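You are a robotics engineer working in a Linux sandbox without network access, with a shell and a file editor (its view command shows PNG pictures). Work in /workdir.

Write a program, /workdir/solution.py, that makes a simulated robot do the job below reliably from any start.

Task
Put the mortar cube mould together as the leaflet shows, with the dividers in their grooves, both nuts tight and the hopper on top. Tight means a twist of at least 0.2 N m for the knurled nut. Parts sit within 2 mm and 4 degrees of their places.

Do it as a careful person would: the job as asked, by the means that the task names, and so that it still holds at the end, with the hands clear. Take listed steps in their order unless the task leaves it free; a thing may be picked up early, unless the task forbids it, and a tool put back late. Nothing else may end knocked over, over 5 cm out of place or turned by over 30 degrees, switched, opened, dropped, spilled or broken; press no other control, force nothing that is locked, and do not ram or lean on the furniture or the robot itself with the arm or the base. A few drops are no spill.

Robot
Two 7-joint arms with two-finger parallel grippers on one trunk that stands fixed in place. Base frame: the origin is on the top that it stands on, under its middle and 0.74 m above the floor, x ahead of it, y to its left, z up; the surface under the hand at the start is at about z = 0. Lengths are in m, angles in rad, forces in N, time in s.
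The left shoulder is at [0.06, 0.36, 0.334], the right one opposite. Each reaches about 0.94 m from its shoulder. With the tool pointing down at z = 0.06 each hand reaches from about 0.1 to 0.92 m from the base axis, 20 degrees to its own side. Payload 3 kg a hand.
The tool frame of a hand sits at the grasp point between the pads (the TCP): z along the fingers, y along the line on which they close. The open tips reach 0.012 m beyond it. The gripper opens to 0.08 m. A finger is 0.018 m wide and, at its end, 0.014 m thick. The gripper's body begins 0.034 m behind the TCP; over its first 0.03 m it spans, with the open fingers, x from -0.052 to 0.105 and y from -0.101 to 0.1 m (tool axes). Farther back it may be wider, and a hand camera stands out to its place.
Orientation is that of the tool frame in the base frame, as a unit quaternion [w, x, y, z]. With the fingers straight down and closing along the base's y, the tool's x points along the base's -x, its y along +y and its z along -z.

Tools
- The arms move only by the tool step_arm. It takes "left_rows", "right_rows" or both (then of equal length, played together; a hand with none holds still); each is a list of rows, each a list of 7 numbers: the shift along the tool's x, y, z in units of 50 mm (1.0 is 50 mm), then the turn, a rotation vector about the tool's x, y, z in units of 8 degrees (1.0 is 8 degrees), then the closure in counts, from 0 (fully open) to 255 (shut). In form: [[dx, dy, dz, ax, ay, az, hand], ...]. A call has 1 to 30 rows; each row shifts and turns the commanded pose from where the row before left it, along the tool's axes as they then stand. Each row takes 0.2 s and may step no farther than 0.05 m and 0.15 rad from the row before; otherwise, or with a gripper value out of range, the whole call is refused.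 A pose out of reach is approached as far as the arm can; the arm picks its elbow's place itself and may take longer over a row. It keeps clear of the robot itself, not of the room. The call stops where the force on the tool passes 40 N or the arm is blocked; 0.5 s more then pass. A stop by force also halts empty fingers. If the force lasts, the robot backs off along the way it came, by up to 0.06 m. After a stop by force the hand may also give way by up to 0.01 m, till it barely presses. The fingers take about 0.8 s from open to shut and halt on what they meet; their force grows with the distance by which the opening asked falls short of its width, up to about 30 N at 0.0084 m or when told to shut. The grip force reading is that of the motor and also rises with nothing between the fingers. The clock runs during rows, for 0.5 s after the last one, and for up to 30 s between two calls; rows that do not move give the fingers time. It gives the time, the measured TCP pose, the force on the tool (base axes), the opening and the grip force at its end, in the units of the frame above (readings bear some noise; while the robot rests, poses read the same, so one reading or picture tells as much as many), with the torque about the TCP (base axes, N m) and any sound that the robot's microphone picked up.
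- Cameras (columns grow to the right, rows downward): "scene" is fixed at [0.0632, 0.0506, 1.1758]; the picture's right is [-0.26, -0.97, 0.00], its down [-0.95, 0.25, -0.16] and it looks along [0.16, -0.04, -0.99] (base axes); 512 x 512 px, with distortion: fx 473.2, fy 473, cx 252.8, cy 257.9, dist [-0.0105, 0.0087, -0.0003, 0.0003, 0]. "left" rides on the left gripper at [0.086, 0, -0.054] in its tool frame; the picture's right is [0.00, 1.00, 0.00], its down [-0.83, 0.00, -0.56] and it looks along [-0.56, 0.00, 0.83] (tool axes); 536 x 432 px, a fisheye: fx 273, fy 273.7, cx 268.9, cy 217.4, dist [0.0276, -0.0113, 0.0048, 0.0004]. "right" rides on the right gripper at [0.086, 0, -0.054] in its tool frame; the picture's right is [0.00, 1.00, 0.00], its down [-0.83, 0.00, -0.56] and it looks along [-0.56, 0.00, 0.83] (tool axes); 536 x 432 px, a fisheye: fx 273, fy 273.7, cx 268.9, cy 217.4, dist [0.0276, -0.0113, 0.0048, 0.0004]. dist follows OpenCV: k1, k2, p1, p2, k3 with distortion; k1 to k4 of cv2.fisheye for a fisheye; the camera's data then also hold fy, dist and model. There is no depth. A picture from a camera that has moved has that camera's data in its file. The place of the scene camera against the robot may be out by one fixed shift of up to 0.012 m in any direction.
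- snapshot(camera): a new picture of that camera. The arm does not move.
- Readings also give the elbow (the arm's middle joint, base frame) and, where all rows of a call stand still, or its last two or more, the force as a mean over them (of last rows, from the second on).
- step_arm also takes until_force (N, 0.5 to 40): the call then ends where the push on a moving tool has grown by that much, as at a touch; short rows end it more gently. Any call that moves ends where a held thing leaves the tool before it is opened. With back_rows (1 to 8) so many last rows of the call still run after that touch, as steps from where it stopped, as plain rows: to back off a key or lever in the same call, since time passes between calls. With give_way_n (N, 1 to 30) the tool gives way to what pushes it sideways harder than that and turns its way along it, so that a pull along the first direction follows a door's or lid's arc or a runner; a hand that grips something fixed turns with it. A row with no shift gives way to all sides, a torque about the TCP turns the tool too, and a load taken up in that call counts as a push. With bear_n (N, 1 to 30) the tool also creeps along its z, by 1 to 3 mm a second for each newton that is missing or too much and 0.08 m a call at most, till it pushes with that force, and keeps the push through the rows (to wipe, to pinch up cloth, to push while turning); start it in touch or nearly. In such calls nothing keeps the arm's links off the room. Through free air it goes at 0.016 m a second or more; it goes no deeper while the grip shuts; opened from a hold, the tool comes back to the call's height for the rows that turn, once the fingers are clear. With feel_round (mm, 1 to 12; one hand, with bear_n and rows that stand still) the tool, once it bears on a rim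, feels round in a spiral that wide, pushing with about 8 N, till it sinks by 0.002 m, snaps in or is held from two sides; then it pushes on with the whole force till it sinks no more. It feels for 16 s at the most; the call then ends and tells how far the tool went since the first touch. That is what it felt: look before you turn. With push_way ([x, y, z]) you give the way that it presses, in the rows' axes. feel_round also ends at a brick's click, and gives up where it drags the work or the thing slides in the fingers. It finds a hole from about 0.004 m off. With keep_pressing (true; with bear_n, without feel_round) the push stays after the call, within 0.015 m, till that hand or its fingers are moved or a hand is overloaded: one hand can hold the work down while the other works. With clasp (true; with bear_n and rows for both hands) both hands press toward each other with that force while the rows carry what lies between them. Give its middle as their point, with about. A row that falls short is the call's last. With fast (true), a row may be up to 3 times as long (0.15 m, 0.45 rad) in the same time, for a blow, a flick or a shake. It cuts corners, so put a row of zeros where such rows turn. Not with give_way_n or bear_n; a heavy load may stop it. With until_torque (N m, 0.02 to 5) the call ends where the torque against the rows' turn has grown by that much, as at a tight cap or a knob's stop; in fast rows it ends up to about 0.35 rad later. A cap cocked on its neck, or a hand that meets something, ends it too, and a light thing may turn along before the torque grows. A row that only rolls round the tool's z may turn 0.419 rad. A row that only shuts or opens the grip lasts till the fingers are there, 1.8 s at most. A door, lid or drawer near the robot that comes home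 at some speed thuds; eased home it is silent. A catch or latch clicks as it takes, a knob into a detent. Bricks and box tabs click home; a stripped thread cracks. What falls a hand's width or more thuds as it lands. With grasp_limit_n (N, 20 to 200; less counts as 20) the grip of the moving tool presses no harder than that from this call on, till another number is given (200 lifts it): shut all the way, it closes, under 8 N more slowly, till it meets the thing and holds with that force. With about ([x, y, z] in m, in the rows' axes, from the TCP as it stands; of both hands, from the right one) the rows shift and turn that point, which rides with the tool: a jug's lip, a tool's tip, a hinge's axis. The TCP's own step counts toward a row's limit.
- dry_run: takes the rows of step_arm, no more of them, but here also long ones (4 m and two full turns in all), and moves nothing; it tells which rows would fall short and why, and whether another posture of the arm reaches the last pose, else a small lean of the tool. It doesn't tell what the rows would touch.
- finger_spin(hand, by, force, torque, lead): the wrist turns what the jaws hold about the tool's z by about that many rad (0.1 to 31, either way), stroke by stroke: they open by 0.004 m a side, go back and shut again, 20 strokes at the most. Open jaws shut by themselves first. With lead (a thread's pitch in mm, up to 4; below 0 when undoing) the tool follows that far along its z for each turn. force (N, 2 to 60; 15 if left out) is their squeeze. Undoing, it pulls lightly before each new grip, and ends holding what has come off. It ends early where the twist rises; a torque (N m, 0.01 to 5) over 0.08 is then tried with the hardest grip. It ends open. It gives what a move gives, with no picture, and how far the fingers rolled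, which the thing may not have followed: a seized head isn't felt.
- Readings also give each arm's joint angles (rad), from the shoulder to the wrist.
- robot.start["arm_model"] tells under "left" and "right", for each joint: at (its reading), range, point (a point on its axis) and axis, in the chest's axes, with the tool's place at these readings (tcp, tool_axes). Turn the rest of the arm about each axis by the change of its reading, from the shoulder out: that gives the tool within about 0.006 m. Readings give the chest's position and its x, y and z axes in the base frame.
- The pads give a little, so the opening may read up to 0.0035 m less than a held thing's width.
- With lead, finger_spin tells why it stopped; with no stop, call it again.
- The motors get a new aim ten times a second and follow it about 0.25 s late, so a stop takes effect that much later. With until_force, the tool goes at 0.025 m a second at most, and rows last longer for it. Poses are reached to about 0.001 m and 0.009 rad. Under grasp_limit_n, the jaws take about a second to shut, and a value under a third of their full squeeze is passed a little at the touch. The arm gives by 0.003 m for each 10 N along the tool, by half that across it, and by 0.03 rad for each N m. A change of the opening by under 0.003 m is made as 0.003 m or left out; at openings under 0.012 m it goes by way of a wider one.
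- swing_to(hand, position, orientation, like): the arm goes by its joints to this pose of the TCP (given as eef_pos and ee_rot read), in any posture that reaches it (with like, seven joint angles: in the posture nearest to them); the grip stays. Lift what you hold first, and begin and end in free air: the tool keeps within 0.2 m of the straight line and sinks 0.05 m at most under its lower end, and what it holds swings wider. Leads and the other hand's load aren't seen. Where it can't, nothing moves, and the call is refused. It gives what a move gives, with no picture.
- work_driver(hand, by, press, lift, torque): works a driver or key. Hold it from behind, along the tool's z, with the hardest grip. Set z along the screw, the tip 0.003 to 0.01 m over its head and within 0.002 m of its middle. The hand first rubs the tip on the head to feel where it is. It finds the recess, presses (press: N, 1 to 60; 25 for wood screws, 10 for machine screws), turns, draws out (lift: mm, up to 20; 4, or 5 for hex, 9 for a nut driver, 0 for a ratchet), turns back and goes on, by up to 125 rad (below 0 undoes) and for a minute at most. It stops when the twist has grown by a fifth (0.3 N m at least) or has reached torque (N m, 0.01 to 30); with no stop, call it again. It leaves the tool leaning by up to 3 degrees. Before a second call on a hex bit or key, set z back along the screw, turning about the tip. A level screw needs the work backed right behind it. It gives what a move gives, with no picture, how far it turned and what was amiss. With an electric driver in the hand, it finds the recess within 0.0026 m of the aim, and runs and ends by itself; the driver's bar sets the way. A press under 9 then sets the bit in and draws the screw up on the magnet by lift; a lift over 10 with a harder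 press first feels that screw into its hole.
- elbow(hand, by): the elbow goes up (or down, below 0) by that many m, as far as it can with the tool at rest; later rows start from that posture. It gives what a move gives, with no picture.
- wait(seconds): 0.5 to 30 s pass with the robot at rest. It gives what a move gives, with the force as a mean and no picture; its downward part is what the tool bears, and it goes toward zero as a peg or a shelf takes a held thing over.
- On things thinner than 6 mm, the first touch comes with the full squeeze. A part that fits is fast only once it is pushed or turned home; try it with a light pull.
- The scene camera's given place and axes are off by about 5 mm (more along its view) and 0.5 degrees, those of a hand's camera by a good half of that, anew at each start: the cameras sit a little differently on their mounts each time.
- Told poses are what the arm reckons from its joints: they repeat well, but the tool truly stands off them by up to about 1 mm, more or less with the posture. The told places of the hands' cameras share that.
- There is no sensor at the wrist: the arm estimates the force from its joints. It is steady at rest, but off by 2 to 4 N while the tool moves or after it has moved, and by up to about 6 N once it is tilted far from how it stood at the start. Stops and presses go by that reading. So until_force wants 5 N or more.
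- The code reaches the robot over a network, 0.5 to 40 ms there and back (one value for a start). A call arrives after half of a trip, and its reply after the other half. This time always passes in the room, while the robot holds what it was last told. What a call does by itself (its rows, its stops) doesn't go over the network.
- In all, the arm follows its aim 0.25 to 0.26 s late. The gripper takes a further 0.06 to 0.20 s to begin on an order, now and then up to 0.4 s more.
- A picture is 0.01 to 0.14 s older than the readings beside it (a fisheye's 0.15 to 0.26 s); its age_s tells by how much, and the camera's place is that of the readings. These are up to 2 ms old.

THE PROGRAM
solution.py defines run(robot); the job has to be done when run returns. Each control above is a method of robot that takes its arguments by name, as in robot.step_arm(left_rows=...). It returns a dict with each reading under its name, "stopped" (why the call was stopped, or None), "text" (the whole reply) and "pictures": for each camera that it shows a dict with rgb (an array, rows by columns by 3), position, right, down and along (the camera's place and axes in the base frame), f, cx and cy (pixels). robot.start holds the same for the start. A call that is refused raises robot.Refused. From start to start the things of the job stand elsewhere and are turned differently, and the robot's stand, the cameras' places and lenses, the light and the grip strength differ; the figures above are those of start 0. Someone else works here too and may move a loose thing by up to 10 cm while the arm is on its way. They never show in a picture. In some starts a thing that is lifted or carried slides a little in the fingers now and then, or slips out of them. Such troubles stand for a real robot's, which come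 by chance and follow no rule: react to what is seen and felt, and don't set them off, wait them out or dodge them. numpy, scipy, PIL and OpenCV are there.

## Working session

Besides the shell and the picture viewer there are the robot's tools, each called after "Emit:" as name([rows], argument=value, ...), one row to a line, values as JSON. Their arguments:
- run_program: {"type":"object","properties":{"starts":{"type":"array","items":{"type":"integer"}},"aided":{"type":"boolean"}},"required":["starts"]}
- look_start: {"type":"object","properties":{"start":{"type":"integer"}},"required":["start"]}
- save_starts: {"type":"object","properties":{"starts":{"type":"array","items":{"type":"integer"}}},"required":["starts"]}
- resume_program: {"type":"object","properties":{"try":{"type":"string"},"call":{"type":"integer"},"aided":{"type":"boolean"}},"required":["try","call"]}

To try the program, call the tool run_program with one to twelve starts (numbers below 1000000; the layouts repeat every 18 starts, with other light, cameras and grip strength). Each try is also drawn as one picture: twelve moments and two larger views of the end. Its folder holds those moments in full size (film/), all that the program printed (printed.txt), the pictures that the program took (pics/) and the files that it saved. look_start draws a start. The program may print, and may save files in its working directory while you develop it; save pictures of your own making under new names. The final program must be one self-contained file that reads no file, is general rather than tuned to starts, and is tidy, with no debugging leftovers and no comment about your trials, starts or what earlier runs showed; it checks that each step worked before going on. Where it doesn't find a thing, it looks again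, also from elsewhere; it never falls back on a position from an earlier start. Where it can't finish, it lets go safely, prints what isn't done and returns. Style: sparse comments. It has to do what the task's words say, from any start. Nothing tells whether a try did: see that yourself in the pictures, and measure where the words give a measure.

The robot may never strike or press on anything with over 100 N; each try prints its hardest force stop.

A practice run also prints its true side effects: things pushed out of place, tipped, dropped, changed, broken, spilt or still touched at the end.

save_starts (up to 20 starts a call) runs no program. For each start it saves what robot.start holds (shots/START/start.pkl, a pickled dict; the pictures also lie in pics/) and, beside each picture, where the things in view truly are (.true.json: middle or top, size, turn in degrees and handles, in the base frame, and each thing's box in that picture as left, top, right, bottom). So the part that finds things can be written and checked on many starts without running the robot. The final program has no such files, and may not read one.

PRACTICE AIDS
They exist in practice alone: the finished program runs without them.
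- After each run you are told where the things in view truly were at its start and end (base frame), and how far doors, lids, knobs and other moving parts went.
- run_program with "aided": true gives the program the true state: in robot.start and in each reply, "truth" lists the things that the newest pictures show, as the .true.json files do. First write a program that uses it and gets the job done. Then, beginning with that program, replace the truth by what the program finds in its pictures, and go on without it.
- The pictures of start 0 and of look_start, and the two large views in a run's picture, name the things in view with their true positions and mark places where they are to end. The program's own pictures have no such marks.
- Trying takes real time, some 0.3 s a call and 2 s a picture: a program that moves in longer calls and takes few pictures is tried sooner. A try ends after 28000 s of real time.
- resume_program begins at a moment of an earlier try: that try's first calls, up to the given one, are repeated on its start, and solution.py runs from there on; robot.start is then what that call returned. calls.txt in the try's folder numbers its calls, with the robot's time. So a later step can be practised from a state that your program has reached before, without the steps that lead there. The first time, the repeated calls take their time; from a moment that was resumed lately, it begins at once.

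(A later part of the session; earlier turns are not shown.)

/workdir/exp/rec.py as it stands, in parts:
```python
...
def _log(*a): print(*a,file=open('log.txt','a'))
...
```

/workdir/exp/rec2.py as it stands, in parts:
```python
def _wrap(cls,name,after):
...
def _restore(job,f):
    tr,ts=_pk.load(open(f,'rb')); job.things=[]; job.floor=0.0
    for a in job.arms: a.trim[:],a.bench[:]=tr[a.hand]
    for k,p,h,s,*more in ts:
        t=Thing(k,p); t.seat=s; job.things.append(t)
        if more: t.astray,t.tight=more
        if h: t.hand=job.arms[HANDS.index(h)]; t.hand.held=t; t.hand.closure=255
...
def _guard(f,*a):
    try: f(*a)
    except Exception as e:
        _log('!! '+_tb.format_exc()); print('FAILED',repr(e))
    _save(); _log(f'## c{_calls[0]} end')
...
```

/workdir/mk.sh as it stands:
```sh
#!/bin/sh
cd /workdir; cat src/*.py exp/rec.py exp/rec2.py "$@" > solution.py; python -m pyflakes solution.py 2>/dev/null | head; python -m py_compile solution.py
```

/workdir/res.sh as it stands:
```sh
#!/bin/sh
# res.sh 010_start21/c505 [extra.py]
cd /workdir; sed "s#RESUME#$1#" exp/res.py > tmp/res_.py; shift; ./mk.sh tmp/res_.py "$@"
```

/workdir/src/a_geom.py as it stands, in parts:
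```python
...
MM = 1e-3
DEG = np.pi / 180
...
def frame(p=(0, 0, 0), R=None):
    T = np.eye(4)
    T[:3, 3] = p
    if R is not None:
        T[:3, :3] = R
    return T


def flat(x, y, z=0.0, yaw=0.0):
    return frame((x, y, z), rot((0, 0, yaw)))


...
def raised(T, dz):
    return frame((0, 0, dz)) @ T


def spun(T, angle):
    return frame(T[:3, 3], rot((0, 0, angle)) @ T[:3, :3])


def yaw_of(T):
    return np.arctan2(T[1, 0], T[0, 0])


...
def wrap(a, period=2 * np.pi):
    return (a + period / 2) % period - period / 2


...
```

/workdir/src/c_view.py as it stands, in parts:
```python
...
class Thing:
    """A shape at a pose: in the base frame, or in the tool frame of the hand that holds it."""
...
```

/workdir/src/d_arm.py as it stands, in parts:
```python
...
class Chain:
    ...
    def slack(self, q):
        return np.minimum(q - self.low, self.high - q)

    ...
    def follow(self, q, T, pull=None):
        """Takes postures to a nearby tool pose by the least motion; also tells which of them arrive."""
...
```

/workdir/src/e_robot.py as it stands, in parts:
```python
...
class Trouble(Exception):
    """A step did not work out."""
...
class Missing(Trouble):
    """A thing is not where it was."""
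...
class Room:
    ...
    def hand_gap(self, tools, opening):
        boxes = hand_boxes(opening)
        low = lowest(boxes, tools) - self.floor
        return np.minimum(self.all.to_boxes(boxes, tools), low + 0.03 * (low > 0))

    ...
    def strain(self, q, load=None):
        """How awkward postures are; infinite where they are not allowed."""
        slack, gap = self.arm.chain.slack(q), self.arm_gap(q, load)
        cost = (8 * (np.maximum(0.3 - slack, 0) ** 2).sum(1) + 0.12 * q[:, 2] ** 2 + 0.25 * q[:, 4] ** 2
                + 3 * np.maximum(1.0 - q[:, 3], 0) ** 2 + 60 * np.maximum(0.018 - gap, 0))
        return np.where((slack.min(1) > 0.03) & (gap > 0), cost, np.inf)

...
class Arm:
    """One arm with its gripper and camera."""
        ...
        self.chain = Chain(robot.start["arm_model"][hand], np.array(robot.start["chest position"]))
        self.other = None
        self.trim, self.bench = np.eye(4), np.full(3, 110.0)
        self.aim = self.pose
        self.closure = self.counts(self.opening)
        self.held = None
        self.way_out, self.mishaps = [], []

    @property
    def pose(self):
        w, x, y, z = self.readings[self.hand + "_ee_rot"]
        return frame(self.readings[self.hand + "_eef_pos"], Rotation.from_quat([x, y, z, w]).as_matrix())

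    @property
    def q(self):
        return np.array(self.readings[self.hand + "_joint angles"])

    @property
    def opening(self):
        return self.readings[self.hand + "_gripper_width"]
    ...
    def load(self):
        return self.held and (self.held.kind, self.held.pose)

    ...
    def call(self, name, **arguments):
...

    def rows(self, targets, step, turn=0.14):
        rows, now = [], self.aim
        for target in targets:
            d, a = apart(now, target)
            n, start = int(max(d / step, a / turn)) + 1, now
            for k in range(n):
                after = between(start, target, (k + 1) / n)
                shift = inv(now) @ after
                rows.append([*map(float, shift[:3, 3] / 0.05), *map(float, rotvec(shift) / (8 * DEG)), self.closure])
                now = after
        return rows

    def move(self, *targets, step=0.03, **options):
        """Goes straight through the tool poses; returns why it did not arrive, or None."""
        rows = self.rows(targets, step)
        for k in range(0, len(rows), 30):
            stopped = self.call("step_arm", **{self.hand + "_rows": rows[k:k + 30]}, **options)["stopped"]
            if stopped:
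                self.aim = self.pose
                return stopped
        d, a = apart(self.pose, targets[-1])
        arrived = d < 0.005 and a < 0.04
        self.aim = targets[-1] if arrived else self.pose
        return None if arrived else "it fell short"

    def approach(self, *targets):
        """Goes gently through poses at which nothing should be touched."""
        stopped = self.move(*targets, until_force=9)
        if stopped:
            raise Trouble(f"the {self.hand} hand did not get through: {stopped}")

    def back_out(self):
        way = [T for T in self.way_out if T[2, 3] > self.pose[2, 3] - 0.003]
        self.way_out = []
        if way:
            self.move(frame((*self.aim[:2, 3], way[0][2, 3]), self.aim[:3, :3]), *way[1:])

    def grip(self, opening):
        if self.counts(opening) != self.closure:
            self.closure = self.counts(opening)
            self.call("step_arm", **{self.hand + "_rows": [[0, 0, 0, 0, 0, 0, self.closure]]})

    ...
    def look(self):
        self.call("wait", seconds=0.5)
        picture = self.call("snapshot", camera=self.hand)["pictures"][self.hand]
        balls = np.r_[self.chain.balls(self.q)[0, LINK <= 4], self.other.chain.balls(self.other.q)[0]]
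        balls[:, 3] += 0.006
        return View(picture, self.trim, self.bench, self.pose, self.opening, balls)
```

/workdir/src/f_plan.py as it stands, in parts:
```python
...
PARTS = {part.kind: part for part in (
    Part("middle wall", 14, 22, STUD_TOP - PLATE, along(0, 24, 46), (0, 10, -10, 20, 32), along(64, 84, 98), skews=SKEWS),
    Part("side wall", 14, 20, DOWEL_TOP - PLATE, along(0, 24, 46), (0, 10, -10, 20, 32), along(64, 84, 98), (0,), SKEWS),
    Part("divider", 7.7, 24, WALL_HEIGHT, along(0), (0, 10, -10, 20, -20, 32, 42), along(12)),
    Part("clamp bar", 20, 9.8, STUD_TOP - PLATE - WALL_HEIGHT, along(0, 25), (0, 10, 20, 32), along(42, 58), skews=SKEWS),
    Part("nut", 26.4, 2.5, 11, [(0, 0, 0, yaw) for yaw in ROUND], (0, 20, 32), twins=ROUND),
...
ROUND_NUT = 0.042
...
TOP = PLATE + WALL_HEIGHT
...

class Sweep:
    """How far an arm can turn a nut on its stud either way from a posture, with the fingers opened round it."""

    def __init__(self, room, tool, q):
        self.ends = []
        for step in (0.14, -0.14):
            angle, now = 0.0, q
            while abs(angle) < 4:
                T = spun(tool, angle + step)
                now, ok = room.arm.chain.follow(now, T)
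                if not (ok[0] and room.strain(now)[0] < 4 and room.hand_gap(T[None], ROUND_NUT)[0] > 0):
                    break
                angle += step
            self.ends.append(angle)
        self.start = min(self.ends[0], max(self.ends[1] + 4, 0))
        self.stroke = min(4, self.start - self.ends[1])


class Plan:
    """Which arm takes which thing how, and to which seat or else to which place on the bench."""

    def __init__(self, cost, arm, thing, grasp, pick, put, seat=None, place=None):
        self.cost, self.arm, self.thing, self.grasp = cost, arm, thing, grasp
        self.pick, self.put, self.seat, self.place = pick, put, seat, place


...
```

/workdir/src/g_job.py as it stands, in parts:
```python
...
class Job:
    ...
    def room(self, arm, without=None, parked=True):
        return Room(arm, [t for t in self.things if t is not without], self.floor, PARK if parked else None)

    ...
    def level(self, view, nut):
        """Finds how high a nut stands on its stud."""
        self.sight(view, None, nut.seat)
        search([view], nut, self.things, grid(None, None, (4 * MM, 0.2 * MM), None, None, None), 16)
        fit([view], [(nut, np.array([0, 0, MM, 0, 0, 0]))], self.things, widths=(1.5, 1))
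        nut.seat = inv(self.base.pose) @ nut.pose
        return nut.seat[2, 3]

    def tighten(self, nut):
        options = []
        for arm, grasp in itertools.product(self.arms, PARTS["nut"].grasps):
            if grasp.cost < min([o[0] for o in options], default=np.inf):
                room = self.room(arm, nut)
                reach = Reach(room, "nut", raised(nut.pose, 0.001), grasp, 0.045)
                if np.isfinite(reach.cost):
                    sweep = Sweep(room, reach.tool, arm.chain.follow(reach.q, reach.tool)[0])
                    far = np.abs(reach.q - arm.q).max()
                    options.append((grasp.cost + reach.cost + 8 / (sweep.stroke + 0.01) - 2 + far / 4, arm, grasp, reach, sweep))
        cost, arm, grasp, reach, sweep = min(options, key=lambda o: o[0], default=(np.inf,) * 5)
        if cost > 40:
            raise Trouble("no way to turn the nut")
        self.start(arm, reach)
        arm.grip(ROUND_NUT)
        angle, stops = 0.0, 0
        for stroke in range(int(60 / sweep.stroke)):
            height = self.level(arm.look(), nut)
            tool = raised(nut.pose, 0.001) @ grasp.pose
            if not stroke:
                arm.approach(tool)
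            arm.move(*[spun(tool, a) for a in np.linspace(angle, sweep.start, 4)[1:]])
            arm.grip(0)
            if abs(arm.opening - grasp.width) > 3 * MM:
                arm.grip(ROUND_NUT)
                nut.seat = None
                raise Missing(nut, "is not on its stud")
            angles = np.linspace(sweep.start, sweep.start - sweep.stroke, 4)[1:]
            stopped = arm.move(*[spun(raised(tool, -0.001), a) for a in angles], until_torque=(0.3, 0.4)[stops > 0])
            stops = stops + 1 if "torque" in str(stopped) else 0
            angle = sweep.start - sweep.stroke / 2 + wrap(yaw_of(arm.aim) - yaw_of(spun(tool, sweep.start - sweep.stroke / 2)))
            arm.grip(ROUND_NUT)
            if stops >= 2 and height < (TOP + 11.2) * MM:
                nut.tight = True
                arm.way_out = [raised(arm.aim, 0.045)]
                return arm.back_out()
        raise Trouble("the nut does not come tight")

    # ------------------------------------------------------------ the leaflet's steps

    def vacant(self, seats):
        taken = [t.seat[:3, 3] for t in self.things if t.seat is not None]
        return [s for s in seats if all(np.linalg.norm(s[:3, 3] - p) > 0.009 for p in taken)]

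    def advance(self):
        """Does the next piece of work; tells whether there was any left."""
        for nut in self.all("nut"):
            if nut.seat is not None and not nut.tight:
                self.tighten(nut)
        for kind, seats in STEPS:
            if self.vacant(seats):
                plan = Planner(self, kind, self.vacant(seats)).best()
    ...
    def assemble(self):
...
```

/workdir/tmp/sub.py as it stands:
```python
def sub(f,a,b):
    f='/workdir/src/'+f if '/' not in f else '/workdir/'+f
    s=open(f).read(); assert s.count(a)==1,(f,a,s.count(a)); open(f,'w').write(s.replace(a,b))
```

View /workdir/tmp/m.png

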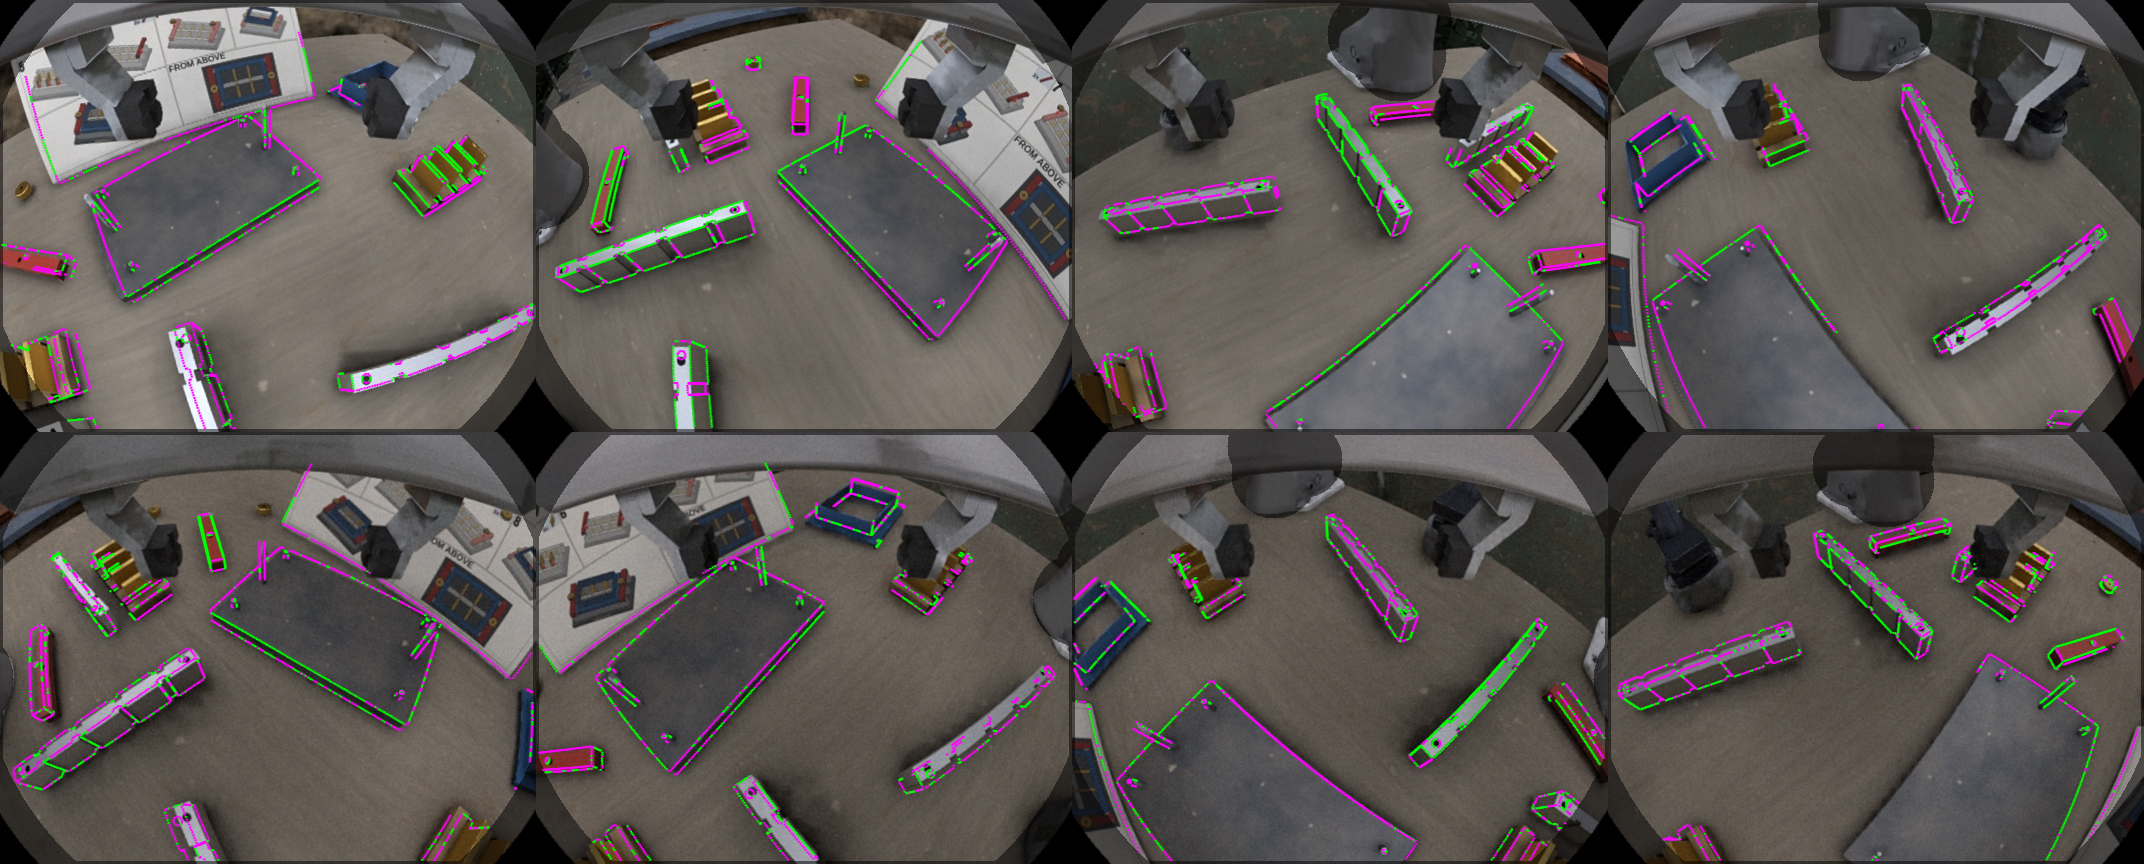

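```bash
cd /workdir && head -3 runs/014_start21/calls.txt; tail -2 runs/014_start21/calls.txt
cat > exp/n3.py <<'E'

def _truth(arm):
    r=arm.robot.snapshot(camera=arm.hand)
    return [(t['centre'],t.get('foot_top_z'),t['yaw']) for t in r.get('truth',[]) if 'nut' in t['name']]
_grip=Arm.grip
def _g(self,o):
    _grip(self,o)
    if o==ROUND_NUT: _log('truth',_truth(self),'tool yaw %.1f'%(yaw_of(self.pose)/DEG))
Arm.grip=_g
def run(robot):
    job=Job(robot); _restore(job,'/workdir/runs/014_start21/c106.pkl')
    nut=Thing('nut',flat(.613,.275)); job.things.append(nut)
    def test():
        job.advance(); job.tighten(nut); arm=job.busy
        arm.move(raised(arm.aim,-.045)); 
        for sign,step,n in ((-1,.04,8),(-1,.3,3),(1,.04,12),(-1,.04,16),(-1,.3,2)):
            arm.grip(0)
            for k in range(n):
                arm.move(spun(arm.aim,sign*step)); _log('   truth',_truth(arm),'tool yaw %.1f'%(yaw_of(arm.pose)/DEG))
            arm.call('wait',seconds=2); arm.grip(ROUND_NUT)
        arm.move(raised(arm.aim,.045)); job.assemble()
    _guard(test)
E
./mk.sh exp/n3.py
```

```text
1 1.2 s step_arm
2 1.9 s step_arm
3 3.9 s swing_to
610 795.0 s step_arm
611 796.0 s step_arm
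```

Emit:
resume_program(try="014_start21", call=611, aided=true)

```text
start 21: the program ran to its end; ended at 1106 s after 253 calls; force stops 0; side effects: none; picture: runs/015_start21/film.png
truly, at the start (base frame, m): mould base middle [0.455, 0.046, 0.038], turned 93.0 degrees; mould middle wall middle [0.209, 0.142, 0.02], turned 168.0 degrees; mould side wall middle [0.285, 0.359, 0.02], turned -91.0 degrees; mould side wall middle [0.164, -0.063, 0.02], turned 64.0 degrees; mould divider middle [0.352, 0.374, 0.026], turned -95.0 degrees; mould divider middle [0.349, 0.336, 0.026], turned -95.0 degrees; mould divider middle [0.346, 0.299, 0.026], turned -95.0 degrees; mould divider middle [0.343, 0.261, 0.026], turned -95.0 degrees; clamp bar middle [0.482, 0.277, 0.009], turned -35.0 degrees; mould divider middle [0.313, -0.185, 0.026], turned -97.0 degrees; mould divider middle [0.309, -0.223, 0.026], turned -97.0 degrees; mould divider middle [0.304, -0.26, 0.026], turned -97.0 degrees; mould divider middle [0.3, -0.298, 0.026], turned -97.0 degrees; clamp bar middle [0.179, 0.279, 0.009], turned -21.0 degrees; filling hopper middle [0.482, -0.314, 0.02], turned -82.0 degrees; knurled nut middle [0.613, 0.275, 0.009], turned 37.0 degrees
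truly, at the end (base frame, m): mould base middle [0.455, 0.046, 0.038], turned 93.0 degrees; mould middle wall middle [0.455, 0.045, 0.035], turned -87.0 degrees; mould side wall middle [0.401, 0.043, 0.035], turned -87.0 degrees; mould side wall middle [0.509, 0.049, 0.035], turned 93.0 degrees; mould divider middle [0.481, 0.071, 0.035], turned -87.0 degrees; mould divider middle [0.484, 0.023, 0.035], turned 94.0 degrees; mould divider middle [0.478, 0.119, 0.035], turned 93.0 degrees; mould divider middle [0.432, -0.028, 0.035], turned -87.0 degrees; clamp bar middle [0.45, 0.143, 0.056], turned -87.0 degrees; mould divider middle [0.427, 0.068, 0.035], turned -87.0 degrees; mould divider middle [0.424, 0.116, 0.035], turned 93.0 degrees; mould divider middle [0.43, 0.02, 0.035], turned 93.0 degrees; mould divider middle [0.486, -0.025, 0.035], turned -86.0 degrees; clamp bar middle [0.461, -0.052, 0.056], turned 93.0 degrees; filling hopper middle [0.455, 0.046, 0.068], turned 93.0 degrees; knurled nut middle [0.45, 0.144, 0.074], turned -72.0 degrees
```

```bash
cd /workdir && cut -c1-170 runs/015_start21/log.txt | grep -v "^snap\|seconds=0.5\|^# sight" | sed 's/step_arm//; s/stopped in row/STOP/; s/the torque grew.*//' | awk '/^   truth/{printf " T%s %s\n",$(NF-3),$NF; next} /n=1  p=.*w=0.02[56]/{printf "%s %s",$1,$(NF-1); next} {print}' | cut -c1-150 | sed -n '18,220p'
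```

```text
# part in seat frame [-0.2 -0.2 20.4][0.2 -0.3 -0.1]
c23 820s  l n=1 until_force=9 p=[448.7 142.5 93.5] F=[0.1 0.3 -0.3] Tz=-0.14 w=0.0261
# feel nut [0.1 0.2 -0.4][-0.0 0.0 0.0] 0.81
# part in seat frame [-0.1 -0.3 14.1][0.1 -0.2 -0.1]
c26 823s  l n=4 until_force=7 p=[449.0 142.6 86.5] F=[0.3 -0.2 0.2] Tz=-0.04 w=0.0261
c27 824s  l n=1 until_force=12 p=[448.8 142.8 85.4] F=[-0.4 -0.6 0.9] Tz=-0.03 w=0.026 | STOP 1 (left hand): touch
c28 825s  l n=1  p=[448.8 142.9 85.3] F=[-0.4 -0.7 0.5] Tz=-0.03 w=0.0471
c29 826s  l n=2  p=[448.6 142.4 125.5] F=[0.0 -0.8 -0.3] Tz=-0.48 w=0.0471
## seated nut  [-0.1 -0.0 0.4] [-0.3 -0.0 0.0] [0.75 256.24]
c32 829s swing_to l n=0  p=[448.5 142.2 132.0] F=[-0.2 -1.5 -0.7] Tz=-0.37 w=0.0471 J=[0.42 0.08 0.08 2.58 -0.01 0.47 -2.57] dq=0.02
c33 830s  l n=1  p=[448.5 142.2 131.9] F=[-0.1 -1.6 -0.6] Tz=-0.36 w=0.042
truth [([0.45, 0.144, 0.08], [0.071, 0.088], -49.0)] tool yaw 3.1
# level 71.1 [0.71 248.30]
c36 833s  l n=2 until_force=9 p=[448.6 142.3 86.9] F=[-0.1 -0.8 -0.1] Tz=-0.32 w=0.042
c37 838s  l n=21  p=[448.5 142.6 86.3] F=[1.2 0.1 0.7] Tz=-0.26 w=0.042
c38 Tz=-0.26c39 843s  l n=30 until_torque=0.3 p=[449.0 143.6 86.2] F=[1.0 0.3 -0.6] Tz=-0.18 w=0.026 | STOP 11 (left hand): 
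c40 844s  l n=1  p=[449.0 143.6 86.1] F=[0.6 -0.6 -0.9] Tz=-0.17 w=0.042
truth [([0.45, 0.144, 0.079], [0.071, 0.088], -123.0)] tool yaw 94.5
# level 70.3 [0.68 312.25]
c43 848s  l n=12  p=[449.4 142.3 85.7] F=[0.7 0.7 -0.1] Tz=-0.2 w=0.042
c44 Tz=-0.15c45 856s  l n=30 until_torque=0.4 p=[449.0 143.3 85.3] F=[-0.9 3.2 0.5] Tz=-0.09 w=0.0259
c46 856s  l n=1  p=[449.4 141.2 85.2] F=[0.0 -0.2 -0.5] Tz=-0.11 w=0.0419
truth [([0.45, 0.144, 0.079], [0.07, 0.087], 8.0)] tool yaw -60.9
# level 71.0 [0.69 315.46]
c49 864s  l n=30  p=[448.4 142.5 86.4] F=[1.2 0.0 0.4] Tz=-0.16 w=0.0419
c50 Tz=-0.2c51 873s  l n=30 until_torque=0.3 p=[449.2 142.8 86.7] F=[2.4 0.2 1.2] Tz=-0.09 w=0.0256
c52 875s  l n=1  p=[449.1 142.8 86.6] F=[-0.7 -0.6 -1.5] Tz=-0.07 w=0.0416
truth [([0.45, 0.144, 0.078], [0.07, 0.087], 137.0)] tool yaw -61.3
# level 70.5 [0.71 324.67]
c55 882s  l n=30  p=[448.7 142.9 86.4] F=[0.7 0.8 0.1] Tz=0.0 w=0.0416
c56 Tz=0.0c57 890s  l n=30 until_torque=0.3 p=[449.4 142.6 85.7] F=[3.7 0.4 2.4] Tz=-0.47 w=0.0261
c58 892s  l n=1  p=[448.4 142.4 84.7] F=[0.7 -1.1 0.6] Tz=-0.43 w=0.0421
truth [([0.45, 0.144, 0.077], [0.069, 0.086], -92.0)] tool yaw -61.1
# level 69.8 [0.82 323.61]
c61 899s  l n=30  p=[448.8 142.8 84.3] F=[-0.2 -0.1 0.9] Tz=-0.28 w=0.0421
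c62 Tz=-0.33c63 909s  l n=30 until_torque=0.3 p=[449.2 142.8 84.7] F=[2.5 0.3 0.6] Tz=-0.32 w=0.0259
c64 910s  l n=1  p=[449.2 142.6 84.5] F=[-1.0 -1.0 -1.0] Tz=-0.35 w=0.0419
truth [([0.45, 0.144, 0.077], [0.068, 0.085], 38.0)] tool yaw -61.7
# level 69.1 [0.73 326.36]
c67 918s  l n=30  p=[448.5 142.4 83.6] F=[0.9 -1.3 0.2] Tz=-0.16 w=0.0419
c68 Tz=-0.13c69 926s  l n=30 until_torque=0.3 p=[449.4 142.8 83.1] F=[4.7 0.3 0.6] Tz=-0.33 w=0.0257
c70 926s  l n=1  p=[448.2 142.6 83.1] F=[1.0 0.3 0.2] Tz=-0.26 w=0.0417
truth [([0.45, 0.144, 0.076], [0.068, 0.085], 167.0)] tool yaw -61.1
# level 68.3 [0.77 329.71]
c73 934s  l n=30  p=[448.7 142.4 82.9] F=[-1.4 -0.3 0.5] Tz=-0.36 w=0.0417
c74 Tz=-0.25c75 942s  l n=30 until_torque=0.3 p=[449.4 142.6 82.1] F=[4.5 -0.5 0.9] Tz=-0.1 w=0.0263
c76 943s  l n=1  p=[448.2 142.5 82.4] F=[0.5 -0.1 0.7] Tz=-0.12 w=0.0423
truth [([0.45, 0.144, 0.075], [0.067, 0.084], -63.0)] tool yaw -61.4
# level 67.8 [0.81 323.93]
c79 951s  l n=30  p=[448.6 142.8 82.7] F=[-0.4 -1.6 -0.6] Tz=-0.25 w=0.0423
c80 Tz=-0.22c81 960s  l n=30 until_torque=0.3 p=[449.2 142.5 81.8] F=[4.2 1.3 -0.2] Tz=-0.09 w=0.026
c82 961s  l n=1  p=[448.5 142.1 81.9] F=[0.9 -0.2 -0.3] Tz=-0.08 w=0.042
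truth [([0.45, 0.144, 0.075], [0.066, 0.083], 68.0)] tool yaw -61.2
# level 67.3 [0.73 329.08]
c85 968s  l n=30  p=[448.9 142.6 81.5] F=[1.4 -0.7 -0.4] Tz=-0.06 w=0.042
c86 Tz=-0.08c87 976s  l n=30 until_torque=0.3 p=[449.3 142.5 80.9] F=[4.9 0.8 0.5] Tz=-0.21 w=0.0257
c88 977s  l n=1  p=[448.3 142.4 80.9] F=[2.0 0.3 0.1] Tz=-0.25 w=0.0419
truth [([0.45, 0.144, 0.074], [0.066, 0.083], -162.0)] tool yaw -61.3
# level 66.6 [0.82 324.57]
c91 985s  l n=30  p=[448.8 142.8 80.4] F=[-0.5 -0.8 0.0] Tz=-0.29 w=0.0419
c92 Tz=-0.3c93 989s  l n=30 until_torque=0.3 p=[448.9 143.2 80.2] F=[1.3 0.8 0.4] Tz=-0.01 w=0.0263 | STOP 9 (left hand): 
c94 990s  l n=1  p=[448.9 143.2 80.2] F=[1.0 0.2 0.4] Tz=-0.05 w=0.0423
truth [([0.45, 0.144, 0.074], [0.066, 0.083], 142.0)] tool yaw 112.4
# level 65.0 [0.60 311.99]
c97 993s  l n=9  p=[449.4 141.2 80.3] F=[0.0 0.5 0.6] Tz=-0.31 w=0.0423
c98 Tz=-0.25c99 1002s  l n=30 until_torque=0.4 p=[450.2 141.9 80.0] F=[0.0 -0.2 0.6] Tz=-0.51 w=0.0257 | STOP 29 (left hand): 
c100 1003s  l n=1  p=[450.2 141.9 79.9] F=[-0.4 -0.2 0.9] Tz=-0.21 w=0.0417
truth [([0.45, 0.144, 0.074], [0.065, 0.082], -62.0)] tool yaw -47.4
c101 1004s  l n=2  p=[449.5 142.3 124.7] F=[0.0 0.3 -1.3] Tz=-0.26 w=0.0417
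## c101 tighten None cpu 3
c102 1005s  l n=2  p=[449.6 142.2 79.3] F=[0.7 0.0 -0.3] Tz=0.0 w=0.0417
c103 Tz=-0.1c104 Tz=0.36 T-63.0)] -48.9
c105 Tz=0.37 T-64.0)] -51.2
c106 Tz=0.29 T-66.0)] -53.4
c107 Tz=0.33 T-68.0)] -55.5
c108 Tz=0.31 T-70.0)] -57.8
c109 Tz=0.39 T-71.0)] -60.1
c110 Tz=0.21 T-72.0)] -62.6
c111 Tz=0.35 T-72.0)] -65.1
c112 1014s wait l n=0 seconds=2 p=[449.3 142.5 79.4] F=[0.7 -0.6 0.0] Tz=0.0 w=0.0261
c113 1015s  l n=1  p=[449.3 142.5 79.4] F=[0.6 -0.6 -0.7] Tz=-0.08 w=0.0421
truth [([0.45, 0.144, 0.074], [0.065, 0.082], -72.0)] tool yaw -65.5
c114 Tz=-0.12c115 1017s  l n=3  p=[449.3 142.5 80.0] F=[0.9 0.8 1.3] Tz=-0.33 w=0.0259
 T-72.0)] -83.0
c116 1018s  l n=3  p=[449.6 142.7 81.3] F=[-2.1 2.7 2.7] Tz=0.01 w=0.0263
 T-72.0)] -99.3
c117 1020s  l n=3  p=[450.4 143.6 81.9] F=[-4.6 7.3 3.8] Tz=-0.32 w=0.0261 | left hand out of reach, approached as far as the arm can: row 3 (row 3: j
 T-72.0)] -109.8
c118 1022s wait l n=0 seconds=2 p=[450.4 143.5 81.9] F=[-3.5 6.3 4.4] Tz=-0.4 w=0.0261
c119 1024s  l n=1  p=[450.4 143.6 81.8] F=[0.5 0.5 -1.0] Tz=-0.28 w=0.0421
truth [([0.45, 0.144, 0.074], [0.065, 0.082], -72.0)] tool yaw -109.8
c120 Tz=-0.38c121 Tz=-0.54 T-72.0)] -108.0
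c122 Tz=-0.45 T-72.0)] -105.7
c123 Tz=-0.45 T-72.0)] -103.4
c124 Tz=-0.37 T-71.0)] -100.7
c125 Tz=-0.42 T-71.0)] -98.8
c126 Tz=-0.52 T-71.0)] -96.1
c127 Tz=-0.45 T-71.0)] -93.9
c128 Tz=-0.3 T-71.0)] -91.1
c129 Tz=-0.29 T-71.0)] -89.1
c130 Tz=-0.64 T-71.0)] -86.9
c131 Tz=-0.77 T-71.0)] -85.2
c132 Tz=-0.88 T-70.0)] -83.0
c133 1036s wait l n=0 seconds=2 p=[450.4 141.6 81.2] F=[1.6 -3.2 2.9] Tz=-0.46 w=0.0257
c134 1037s  l n=1  p=[450.4 141.6 81.3] F=[0.5 0.0 0.4] Tz=-0.4 w=0.0417
truth [([0.45, 0.144, 0.074], [0.065, 0.082], -69.0)] tool yaw -82.5
c135 Tz=-0.53c136 Tz=-0.14 T-69.0)] -83.7
c137 Tz=0.07 T-69.0)] -85.9
c138 Tz=0.18 T-70.0)] -87.7
c139 Tz=0.01 T-71.0)] -90.1
c140 Tz=0.17 T-71.0)] -92.4
c141 Tz=0.31 T-72.0)] -94.8
c142 Tz=0.08 T-72.0)] -97.3
c143 Tz=0.03 T-72.0)] -99.6
c144 Tz=-0.03 T-72.0)] -102.0
c145 Tz=0.05 T-72.0)] -104.3
c146 Tz=-0.1 T-72.0)] -107.0
c147 Tz=0.05 T-72.0)] -109.4
c148 Tz=-0.01 T-72.0)] -109.5
c149 Tz=-0.14 T-72.0)] -109.5
c150 Tz=-0.38 T-72.0)] -109.7
c151 Tz=-0.24 T-72.0)] -109.7
c152 1052s wait l n=0 seconds=2 p=[449.8 141.9 80.6] F=[0.5 0.8 2.1] Tz=-0.26 w=0.026
c153 1054s  l n=1  p=[449.8 141.8 80.5] F=[1.0 -1.0 0.9] Tz=-0.12 w=0.042
truth [([0.45, 0.144, 0.074], [0.065, 0.082], -72.0)] tool yaw -109.7
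c154 Tz=-0.18c155 1056s  l n=3  p=[449.8 141.9 80.5] F=[0.8 -1.3 0.7] Tz=-0.11 w=0.026 | left hand out of reach, approached as far as the arm can: row
 T-72.0)] -110.0
c156 1057s  l n=3  p=[449.8 141.9 80.5] F=[1.8 -0.6 1.6] Tz=-0.24 w=0.026 | left hand out of reach, approached as far as the arm can: row 1 (row 1: jo
 T-72.0)] -110.0
c157 1059s wait l n=0 seconds=2 p=[449.8 141.9 80.5] F=[0.4 0.5 2.0] Tz=-0.4 w=0.026
c158 1060s  l n=1  p=[449.8 141.9 80.5] F=[0.8 -1.2 1.1] Tz=-0.13 w=0.042
truth [([0.45, 0.144, 0.074], [0.065, 0.082], -72.0)] tool yaw -109.4
c159 1061s  l n=2  p=[450.8 142.9 125.4] F=[0.9 -0.5 0.2] Tz=-0.18 w=0.042
## c159 plan hopper right 0.1 from [481 -314] grasp [0 48] pitch 0 skew 0 seat [0 0] cpu 0
c160 1063s swing_to l n=0  p=[465.6 234.0 121.1] F=[0.3 -1.5 0.2] Tz=-0.3 w=0.042 J=[-0.99 1.12 1.43 2.24 -1.07 1.60 -3.08] dq=0.04
c161 1065s swing_to l n=0  p=[462.0 497.0 246.9] F=[-0.2 -1.2 1.1] Tz=-0.52 w=0.042 J=[-0.77 0.25 0.69 2.07 -0.53 1.71 -1.85] dq=0.03
c162 1068s swing_to l n=0  p=[328.4 543.7 617.1] F=[0.7 0.0 0.6] Tz=-0.42 w=0.042 J=[-0.57 -0.60 -0.02 1.90 -0.01 1.84 -0.58] dq=0.03
c163 1070s swing_to r n=0  p=[536.5 -472.4 369.6] F=[-0.9 0.0 1.8] Tz=0.07 w=0.0417 J=[-0.20 -0.20 -0.03 2.20 0.00 1.15 0.47] dq=0.01
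c164 1072s swing_to r n=0  p=[529.0 -307.5 110.5] F=[-2.2 0.3 -0.7] Tz=0.08 w=0.0417 J=[0.15 0.20 -0.04 2.50 0.02 0.44 1.54] dq=0.01
c165 1073s  r n=1  p=[529.2 -307.5 111.1] F=[-1.8 1.3 -1.1] Tz=0.01 w=0.0247
# confirm hopper  [482.0 -314.3 -0.0][-0.0 0.0 -82.1] [0.97 2636.12]
c168 1077s  r n=2 until_force=9 p=[529.6 -307.7 58.0] F=[-0.3 0.8 1.1] Tz=-0.04 w=0.0247
# confirm hopper  [482.2 -314.2 -0.0][0.0 0.0 -82.1] [0.93 2775.77]
c171 1080s  r n=2 until_force=9 p=[530.5 -307.8 25.8] F=[-1.1 -0.3 0.8] Tz=0.16 w=0.0247
# confirm hopper  [482.2 -314.0 -0.0][-0.0 0.0 -82.2] [0.95 1936.31]
c174 1082s  r n=1  p=[530.3 -307.4 26.0] F=[-0.5 -1.4 0.4] Tz=0.23 w=0.003
# feel hopper [0.4 0.2 0.4][0.2 0.0 0.1] 0.96
c177 1084s  r n=3  p=[529.4 -307.3 110.8] F=[-2.0 1.6 -2.7] Tz=-0.02 w=0.003
c178 1085s swing_to r n=0  p=[538.6 -305.0 231.0] F=[-1.1 1.1 -3.7] Tz=-0.07 w=0.003 J=[0.17 -0.05 -0.06 2.42 -0.01 0.77 1.55] dq=0.01
c179 1089s swing_to r n=0  p=[406.0 41.1 137.0] F=[0.3 1.6 -2.6] Tz=0.06 w=0.003 J=[0.73 0.26 0.13 2.29 -0.06 0.59 -0.72] dq=0.01
# feel hopper [0.5 0.2 0.4][0.3 -0.0 -0.0] 0.88
# part in seat frame [-2.5 0.2 63.8][-0.1 0.2 0.0]
c182 1092s  r n=1 until_force=9 p=[405.9 43.2 111.3] F=[-0.3 1.9 -0.9] Tz=0.07 w=0.003
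# feel hopper [0.4 0.4 0.6][0.3 0.0 -0.0] 0.90
# part in seat frame [0.0 0.4 37.7][-0.1 0.3 0.1]
c185 1093s  r n=1 until_force=9 p=[406.1 43.2 104.6] F=[0.8 2.1 -1.8] Tz=0.1 w=0.003
# feel hopper [0.4 0.5 0.4][0.3 0.1 -0.0] 0.93
# part in seat frame [-0.1 -0.1 31.2][-0.1 0.3 0.1]
c188 1096s  r n=4 until_force=7 p=[406.1 43.3 96.8] F=[1.4 1.1 -2.0] Tz=0.09 w=0.003
c189 1098s  r n=6 until_force=12 p=[406.6 43.7 73.7] F=[-2.1 -0.8 5.4] Tz=0.11 w=0.003
c190 1099s  r n=1  p=[406.5 43.6 73.8] F=[-1.2 0.2 -0.3] Tz=0.05 w=0.0241
c191 1100s  r n=3  p=[406.3 43.3 137.1] F=[-1.1 -0.3 -0.1] Tz=-0.12 w=0.0241
## seated hopper  [0.2 -0.0 -0.5] [-0.1 0.1 0.1] [0.96 2514.48]
c194 1104s swing_to r n=0  p=[561.2 -299.2 395.4] F=[-2.1 -0.1 1.5] Tz=0.09 w=0.0241 J=[0.08 -0.17 0.05 2.10 -0.04 1.22 -0.66] dq=0.02
c195 1106s swing_to r n=0  p=[329.2 -544.0 617.3] F=[-0.2 0.3 -0.5] Tz=0.01 w=0.0241 J=[-0.57 -0.60 -0.02 1.90 -0.01 1.84 -0.59] dq=0.03
## c195 end
```

View /workdir/runs/015_start21/film.png

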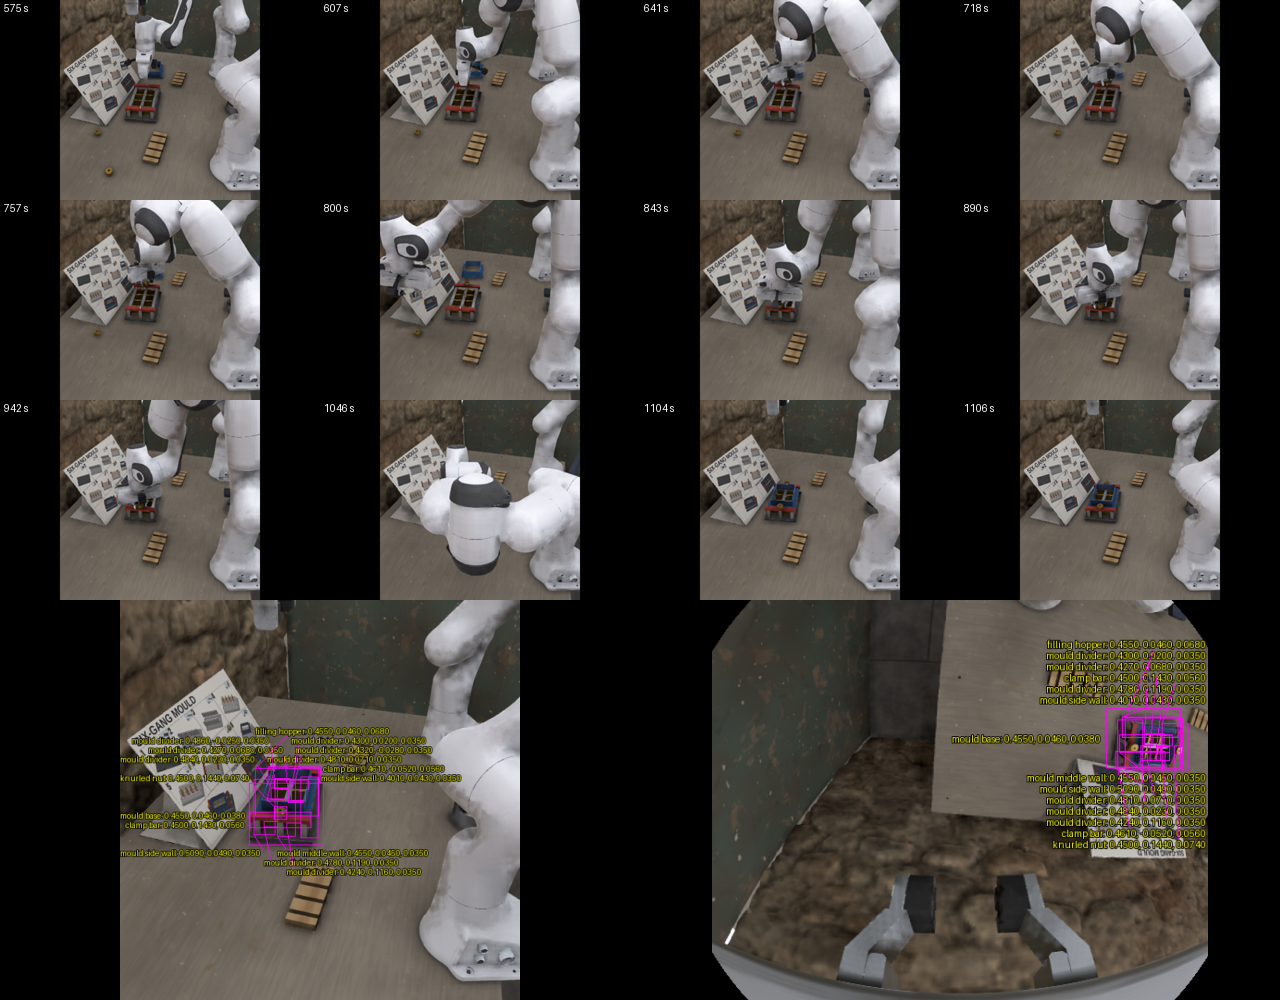

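```bash
cd /workdir
cat > tmp/ed1.py <<'E'
exec(open('tmp/sub.py').read())
s=open('src/g_job.py').read()
a=s.index("        angle, stops = 0.0, 0"); b=s.index("    # ------------------------------------------------------------ the leaflet's steps")
s=s[:a]+'''        self.level(arm.look(), nut)
        arm.approach(raised(nut.pose, 0.001) @ grasp.pose)
        turned = firm = slipped = 0
        while firm < 2 and slipped < 14:
            if turned > 70:
                raise Trouble("the nut does not run down its stud")
            down = self.level(arm.look(), nut) - (TOP + 10) * MM
            tool = frame((raised(nut.pose, 0.001) @ grasp.pose)[:3, 3], arm.aim[:3, :3])
            sweep = Sweep(self.room(arm, nut), tool, arm.q, 0.6 if firm else 4)
            if sweep.stroke < 0.4:
                raise Trouble("no room to turn the nut")
            twist = self.stroke(arm, nut, spun(tool, sweep.back), sweep.stroke)
            turned += max(sweep.stroke, 1.5 * firm)
            firm = (firm + 1) * (twist > 0.22 and down < 2.5 * MM)
            slipped += sweep.stroke * (down < 1.2 * MM)
        nut.tight = True
        arm.back_out()

    def stroke(self, arm, nut, tool, by):
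        """Grips the nut, turns it on and lets go; returns the twist that it bore at the end."""
        arm.way_out = [raised(tool, 0.045)]
        back = wrap(yaw_of(tool) - yaw_of(arm.aim) - 2) + 2
        arm.move(spun(tool, -back / 2), tool, tool)
        arm.grip(0)
        if abs(arm.opening - PARTS["nut"].grasps[0].width) > 3 * MM:
            arm.grip(ROUND_NUT)
            raise Missing(nut, "is not on its stud")
        if not arm.move(*[spun(raised(tool, -0.001), -s * (by - 0.05)) for s in (0.5, 1)], until_torque=0.8):
            arm.move(spun(arm.aim, -0.05))
        twist = arm.torque[2]
        arm.grip(ROUND_NUT)
        return twist - arm.torque[2]

'''+s[b:]
s=s.replace("arm, grasp, reach, sweep))","arm, grasp, reach))").replace("cost, arm, grasp, reach, sweep = min(options, key=lambda o: o[0], default=(np.inf,) * 5)","cost, arm, grasp, reach = min(options, key=lambda o: o[0], default=(np.inf,) * 4)")
s=s.replace('''        if not arm.move(*[spun(raised(tool, -0.001), -s * (by - 0.05)) for s in (0.5, 1)], until_torque=0.8):
            arm.move(spun(arm.aim, -0.05))
''','''        arm.move(*[spun(raised(tool, -0.001), -s * (by - 0.06)) for s in (0.5, 1)], until_torque=0.8)
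        arm.move(spun(arm.aim, -0.06), turn=0.03)
''')
open('src/g_job.py','w').write(s)
sub('e_robot.py','''    @property
    def force(self):
        return np.array(self.readings[self.hand + "_wrist_force"])
''','''    @property
    def torque(self):
        return np.array(self.readings[self.hand + "_torque"])
''')
sub('e_robot.py','def rows(self, targets, step, turn=0.14):','def rows(self, targets, step, turn):')
sub('e_robot.py','def move(self, *targets, step=0.03, **options):','def move(self, *targets, step=0.03, turn=0.14, **options):')
sub('e_robot.py','rows = self.rows(targets, step)','rows = self.rows(targets, step, turn)')
s=open('src/f_plan.py').read()
a=s.index("class Sweep:"); b=s.index("class Plan:")
s=s[:a]+'''class Sweep:
    """How far the open hand has to turn back round a nut, and the stroke that it can then make."""

    def __init__(self, room, tool, q, most=3.9):
        self.room, self.tool, self.q = room, tool, q
        ahead = self.free(-1, most)
        self.back = self.free(1, most - ahead)
        self.stroke = ahead + self.back

    def free(self, way, most):
        q, chain = self.q, self.room.arm.chain
        for angle in np.arange(0.15, most + 0.01, 0.15):
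            T = spun(self.tool, way * angle)
            q, ok = chain.follow(q, T)
            stuck = not ok[0] or chain.slack(q)[0, 6] < min(0.3, chain.slack(self.q)[6]) or self.room.strain(q)[0] > 4
            if stuck or self.room.hand_gap(T[None], ROUND_NUT)[0] < 0:
                return angle - 0.15
        return most


'''+s[b:]
open('src/f_plan.py','w').write(s)
sub('g_job.py','0.6 if firm else 4)','0.6 if firm else 3.9)')
sub('g_job.py','arm.chain.follow(reach.q, reach.tool)[0])','arm.chain.follow(reach.q, reach.tool)[0][0])')
E
python tmp/ed1.py
cat >> exp/rec2.py <<'E'
_wrap(Job,'stroke',lambda job,r,dt,a,n,t,by:_log('# stroke %.1f twist'%by,r if isinstance(r,str) else '%.2f'%r))
E
ls -d runs/009* runs/013* | tr '\n' ' '; cat exp/t_cal.py | head -30; python - <<'E'
import json
d=json.load(open('/workdir/shots/3/pics/000_scene.true.json')); print([(t['name']) for t in d['things']])
E
```

```text
runs/009_start12 runs/009_start14 runs/009_start16 runs/009_start5 runs/013_start13 runs/013_start14 runs/013_start17 runs/013_start9 exec(open('/workdir/exp/dev.py').read())
def scene_of(n):
    allv=views_of(n); vs=[v for v in allv if v.eye[2]>.3]
    for h in HANDS:
        m=[v for v in vs if v.hand==h]; m[0].bench[:]=bench_colour(m)
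    things=[]; leaf=None
    for k,c in KIT.items():
        ps=patches(vs,LOOKS[k],BENCH,leaf,count=c,turns=(0,.7 if k=='leaflet' else np.pi/2))
        for s,x,y,a in ps:
            t=Thing(k,flat(x,y,RACK_FLOOR*MM*(k=='divider'),a)); things.append(t)
            if k=='leaflet': t.pose=t.pose@frame((-.012,0,0)); leaf=t
            if k=='side wall': t.shape=SHAPES['middle wall']
    for h in HANDS:
        m=[v for v in allv if v.hand==h]; rough_trim(m,[t for t in things if t.kind not in('leaflet','rack','hopper')],leaf)
        tr=m[0].trim; print('  ',h,'rough',tr[:3,3]*1e3,rotvec(tr)/DEG)
    for t in things[1:]:
        for s,x,y,a in patches(vs,LOOKS[t.kind],square(t.xy,.015),leaf,1,(yaw_of(t.pose),.1)): t.pose=flat(x,y,t.pose[2,3],a)
    print('   patches',np.abs(err(things,truth_of(n))).max(0))
    for t in things: lay_on(steepest(allv,t,3),t,things,span=(.025 if t.kind=='leaflet' else .003),turn=3*DEG)
    return allv,things
def err(things,T):
    e=[]
    for t in things:
        c=[u for u in T if u.kind[-4:]==t.kind[-4:] and np.hypot(*(u.xy-t.xy))<.02]
        if c: e.append([*(t.xy-c[0].xy)*1e3,0 if t.kind=='nut' else wrap(yaw_of(t.pose)-yaw_of(c[0].pose),np.pi)/DEG])
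    return np.array(e)
if __name__=='__main__':
  for n in map(int,sys.argv[1:]):
    print(n); t0=time.time(); allv,things=scene_of(n); T=truth_of(n); e=err(things,T)
    print('  ',len(e),'first',np.abs(e).max(0),f'{time.time()-t0:.0f}s')
['mould base', 'mould middle wall', 'mould side wall', 'mould side wall', 'mould divider', 'mould divider', 'mould divider', 'mould divider', 'clamp bar', 'mould divider', 'mould divider', 'mould divider', 'mould divider', 'clamp bar', 'filling hopper', 'knurled nut']
```

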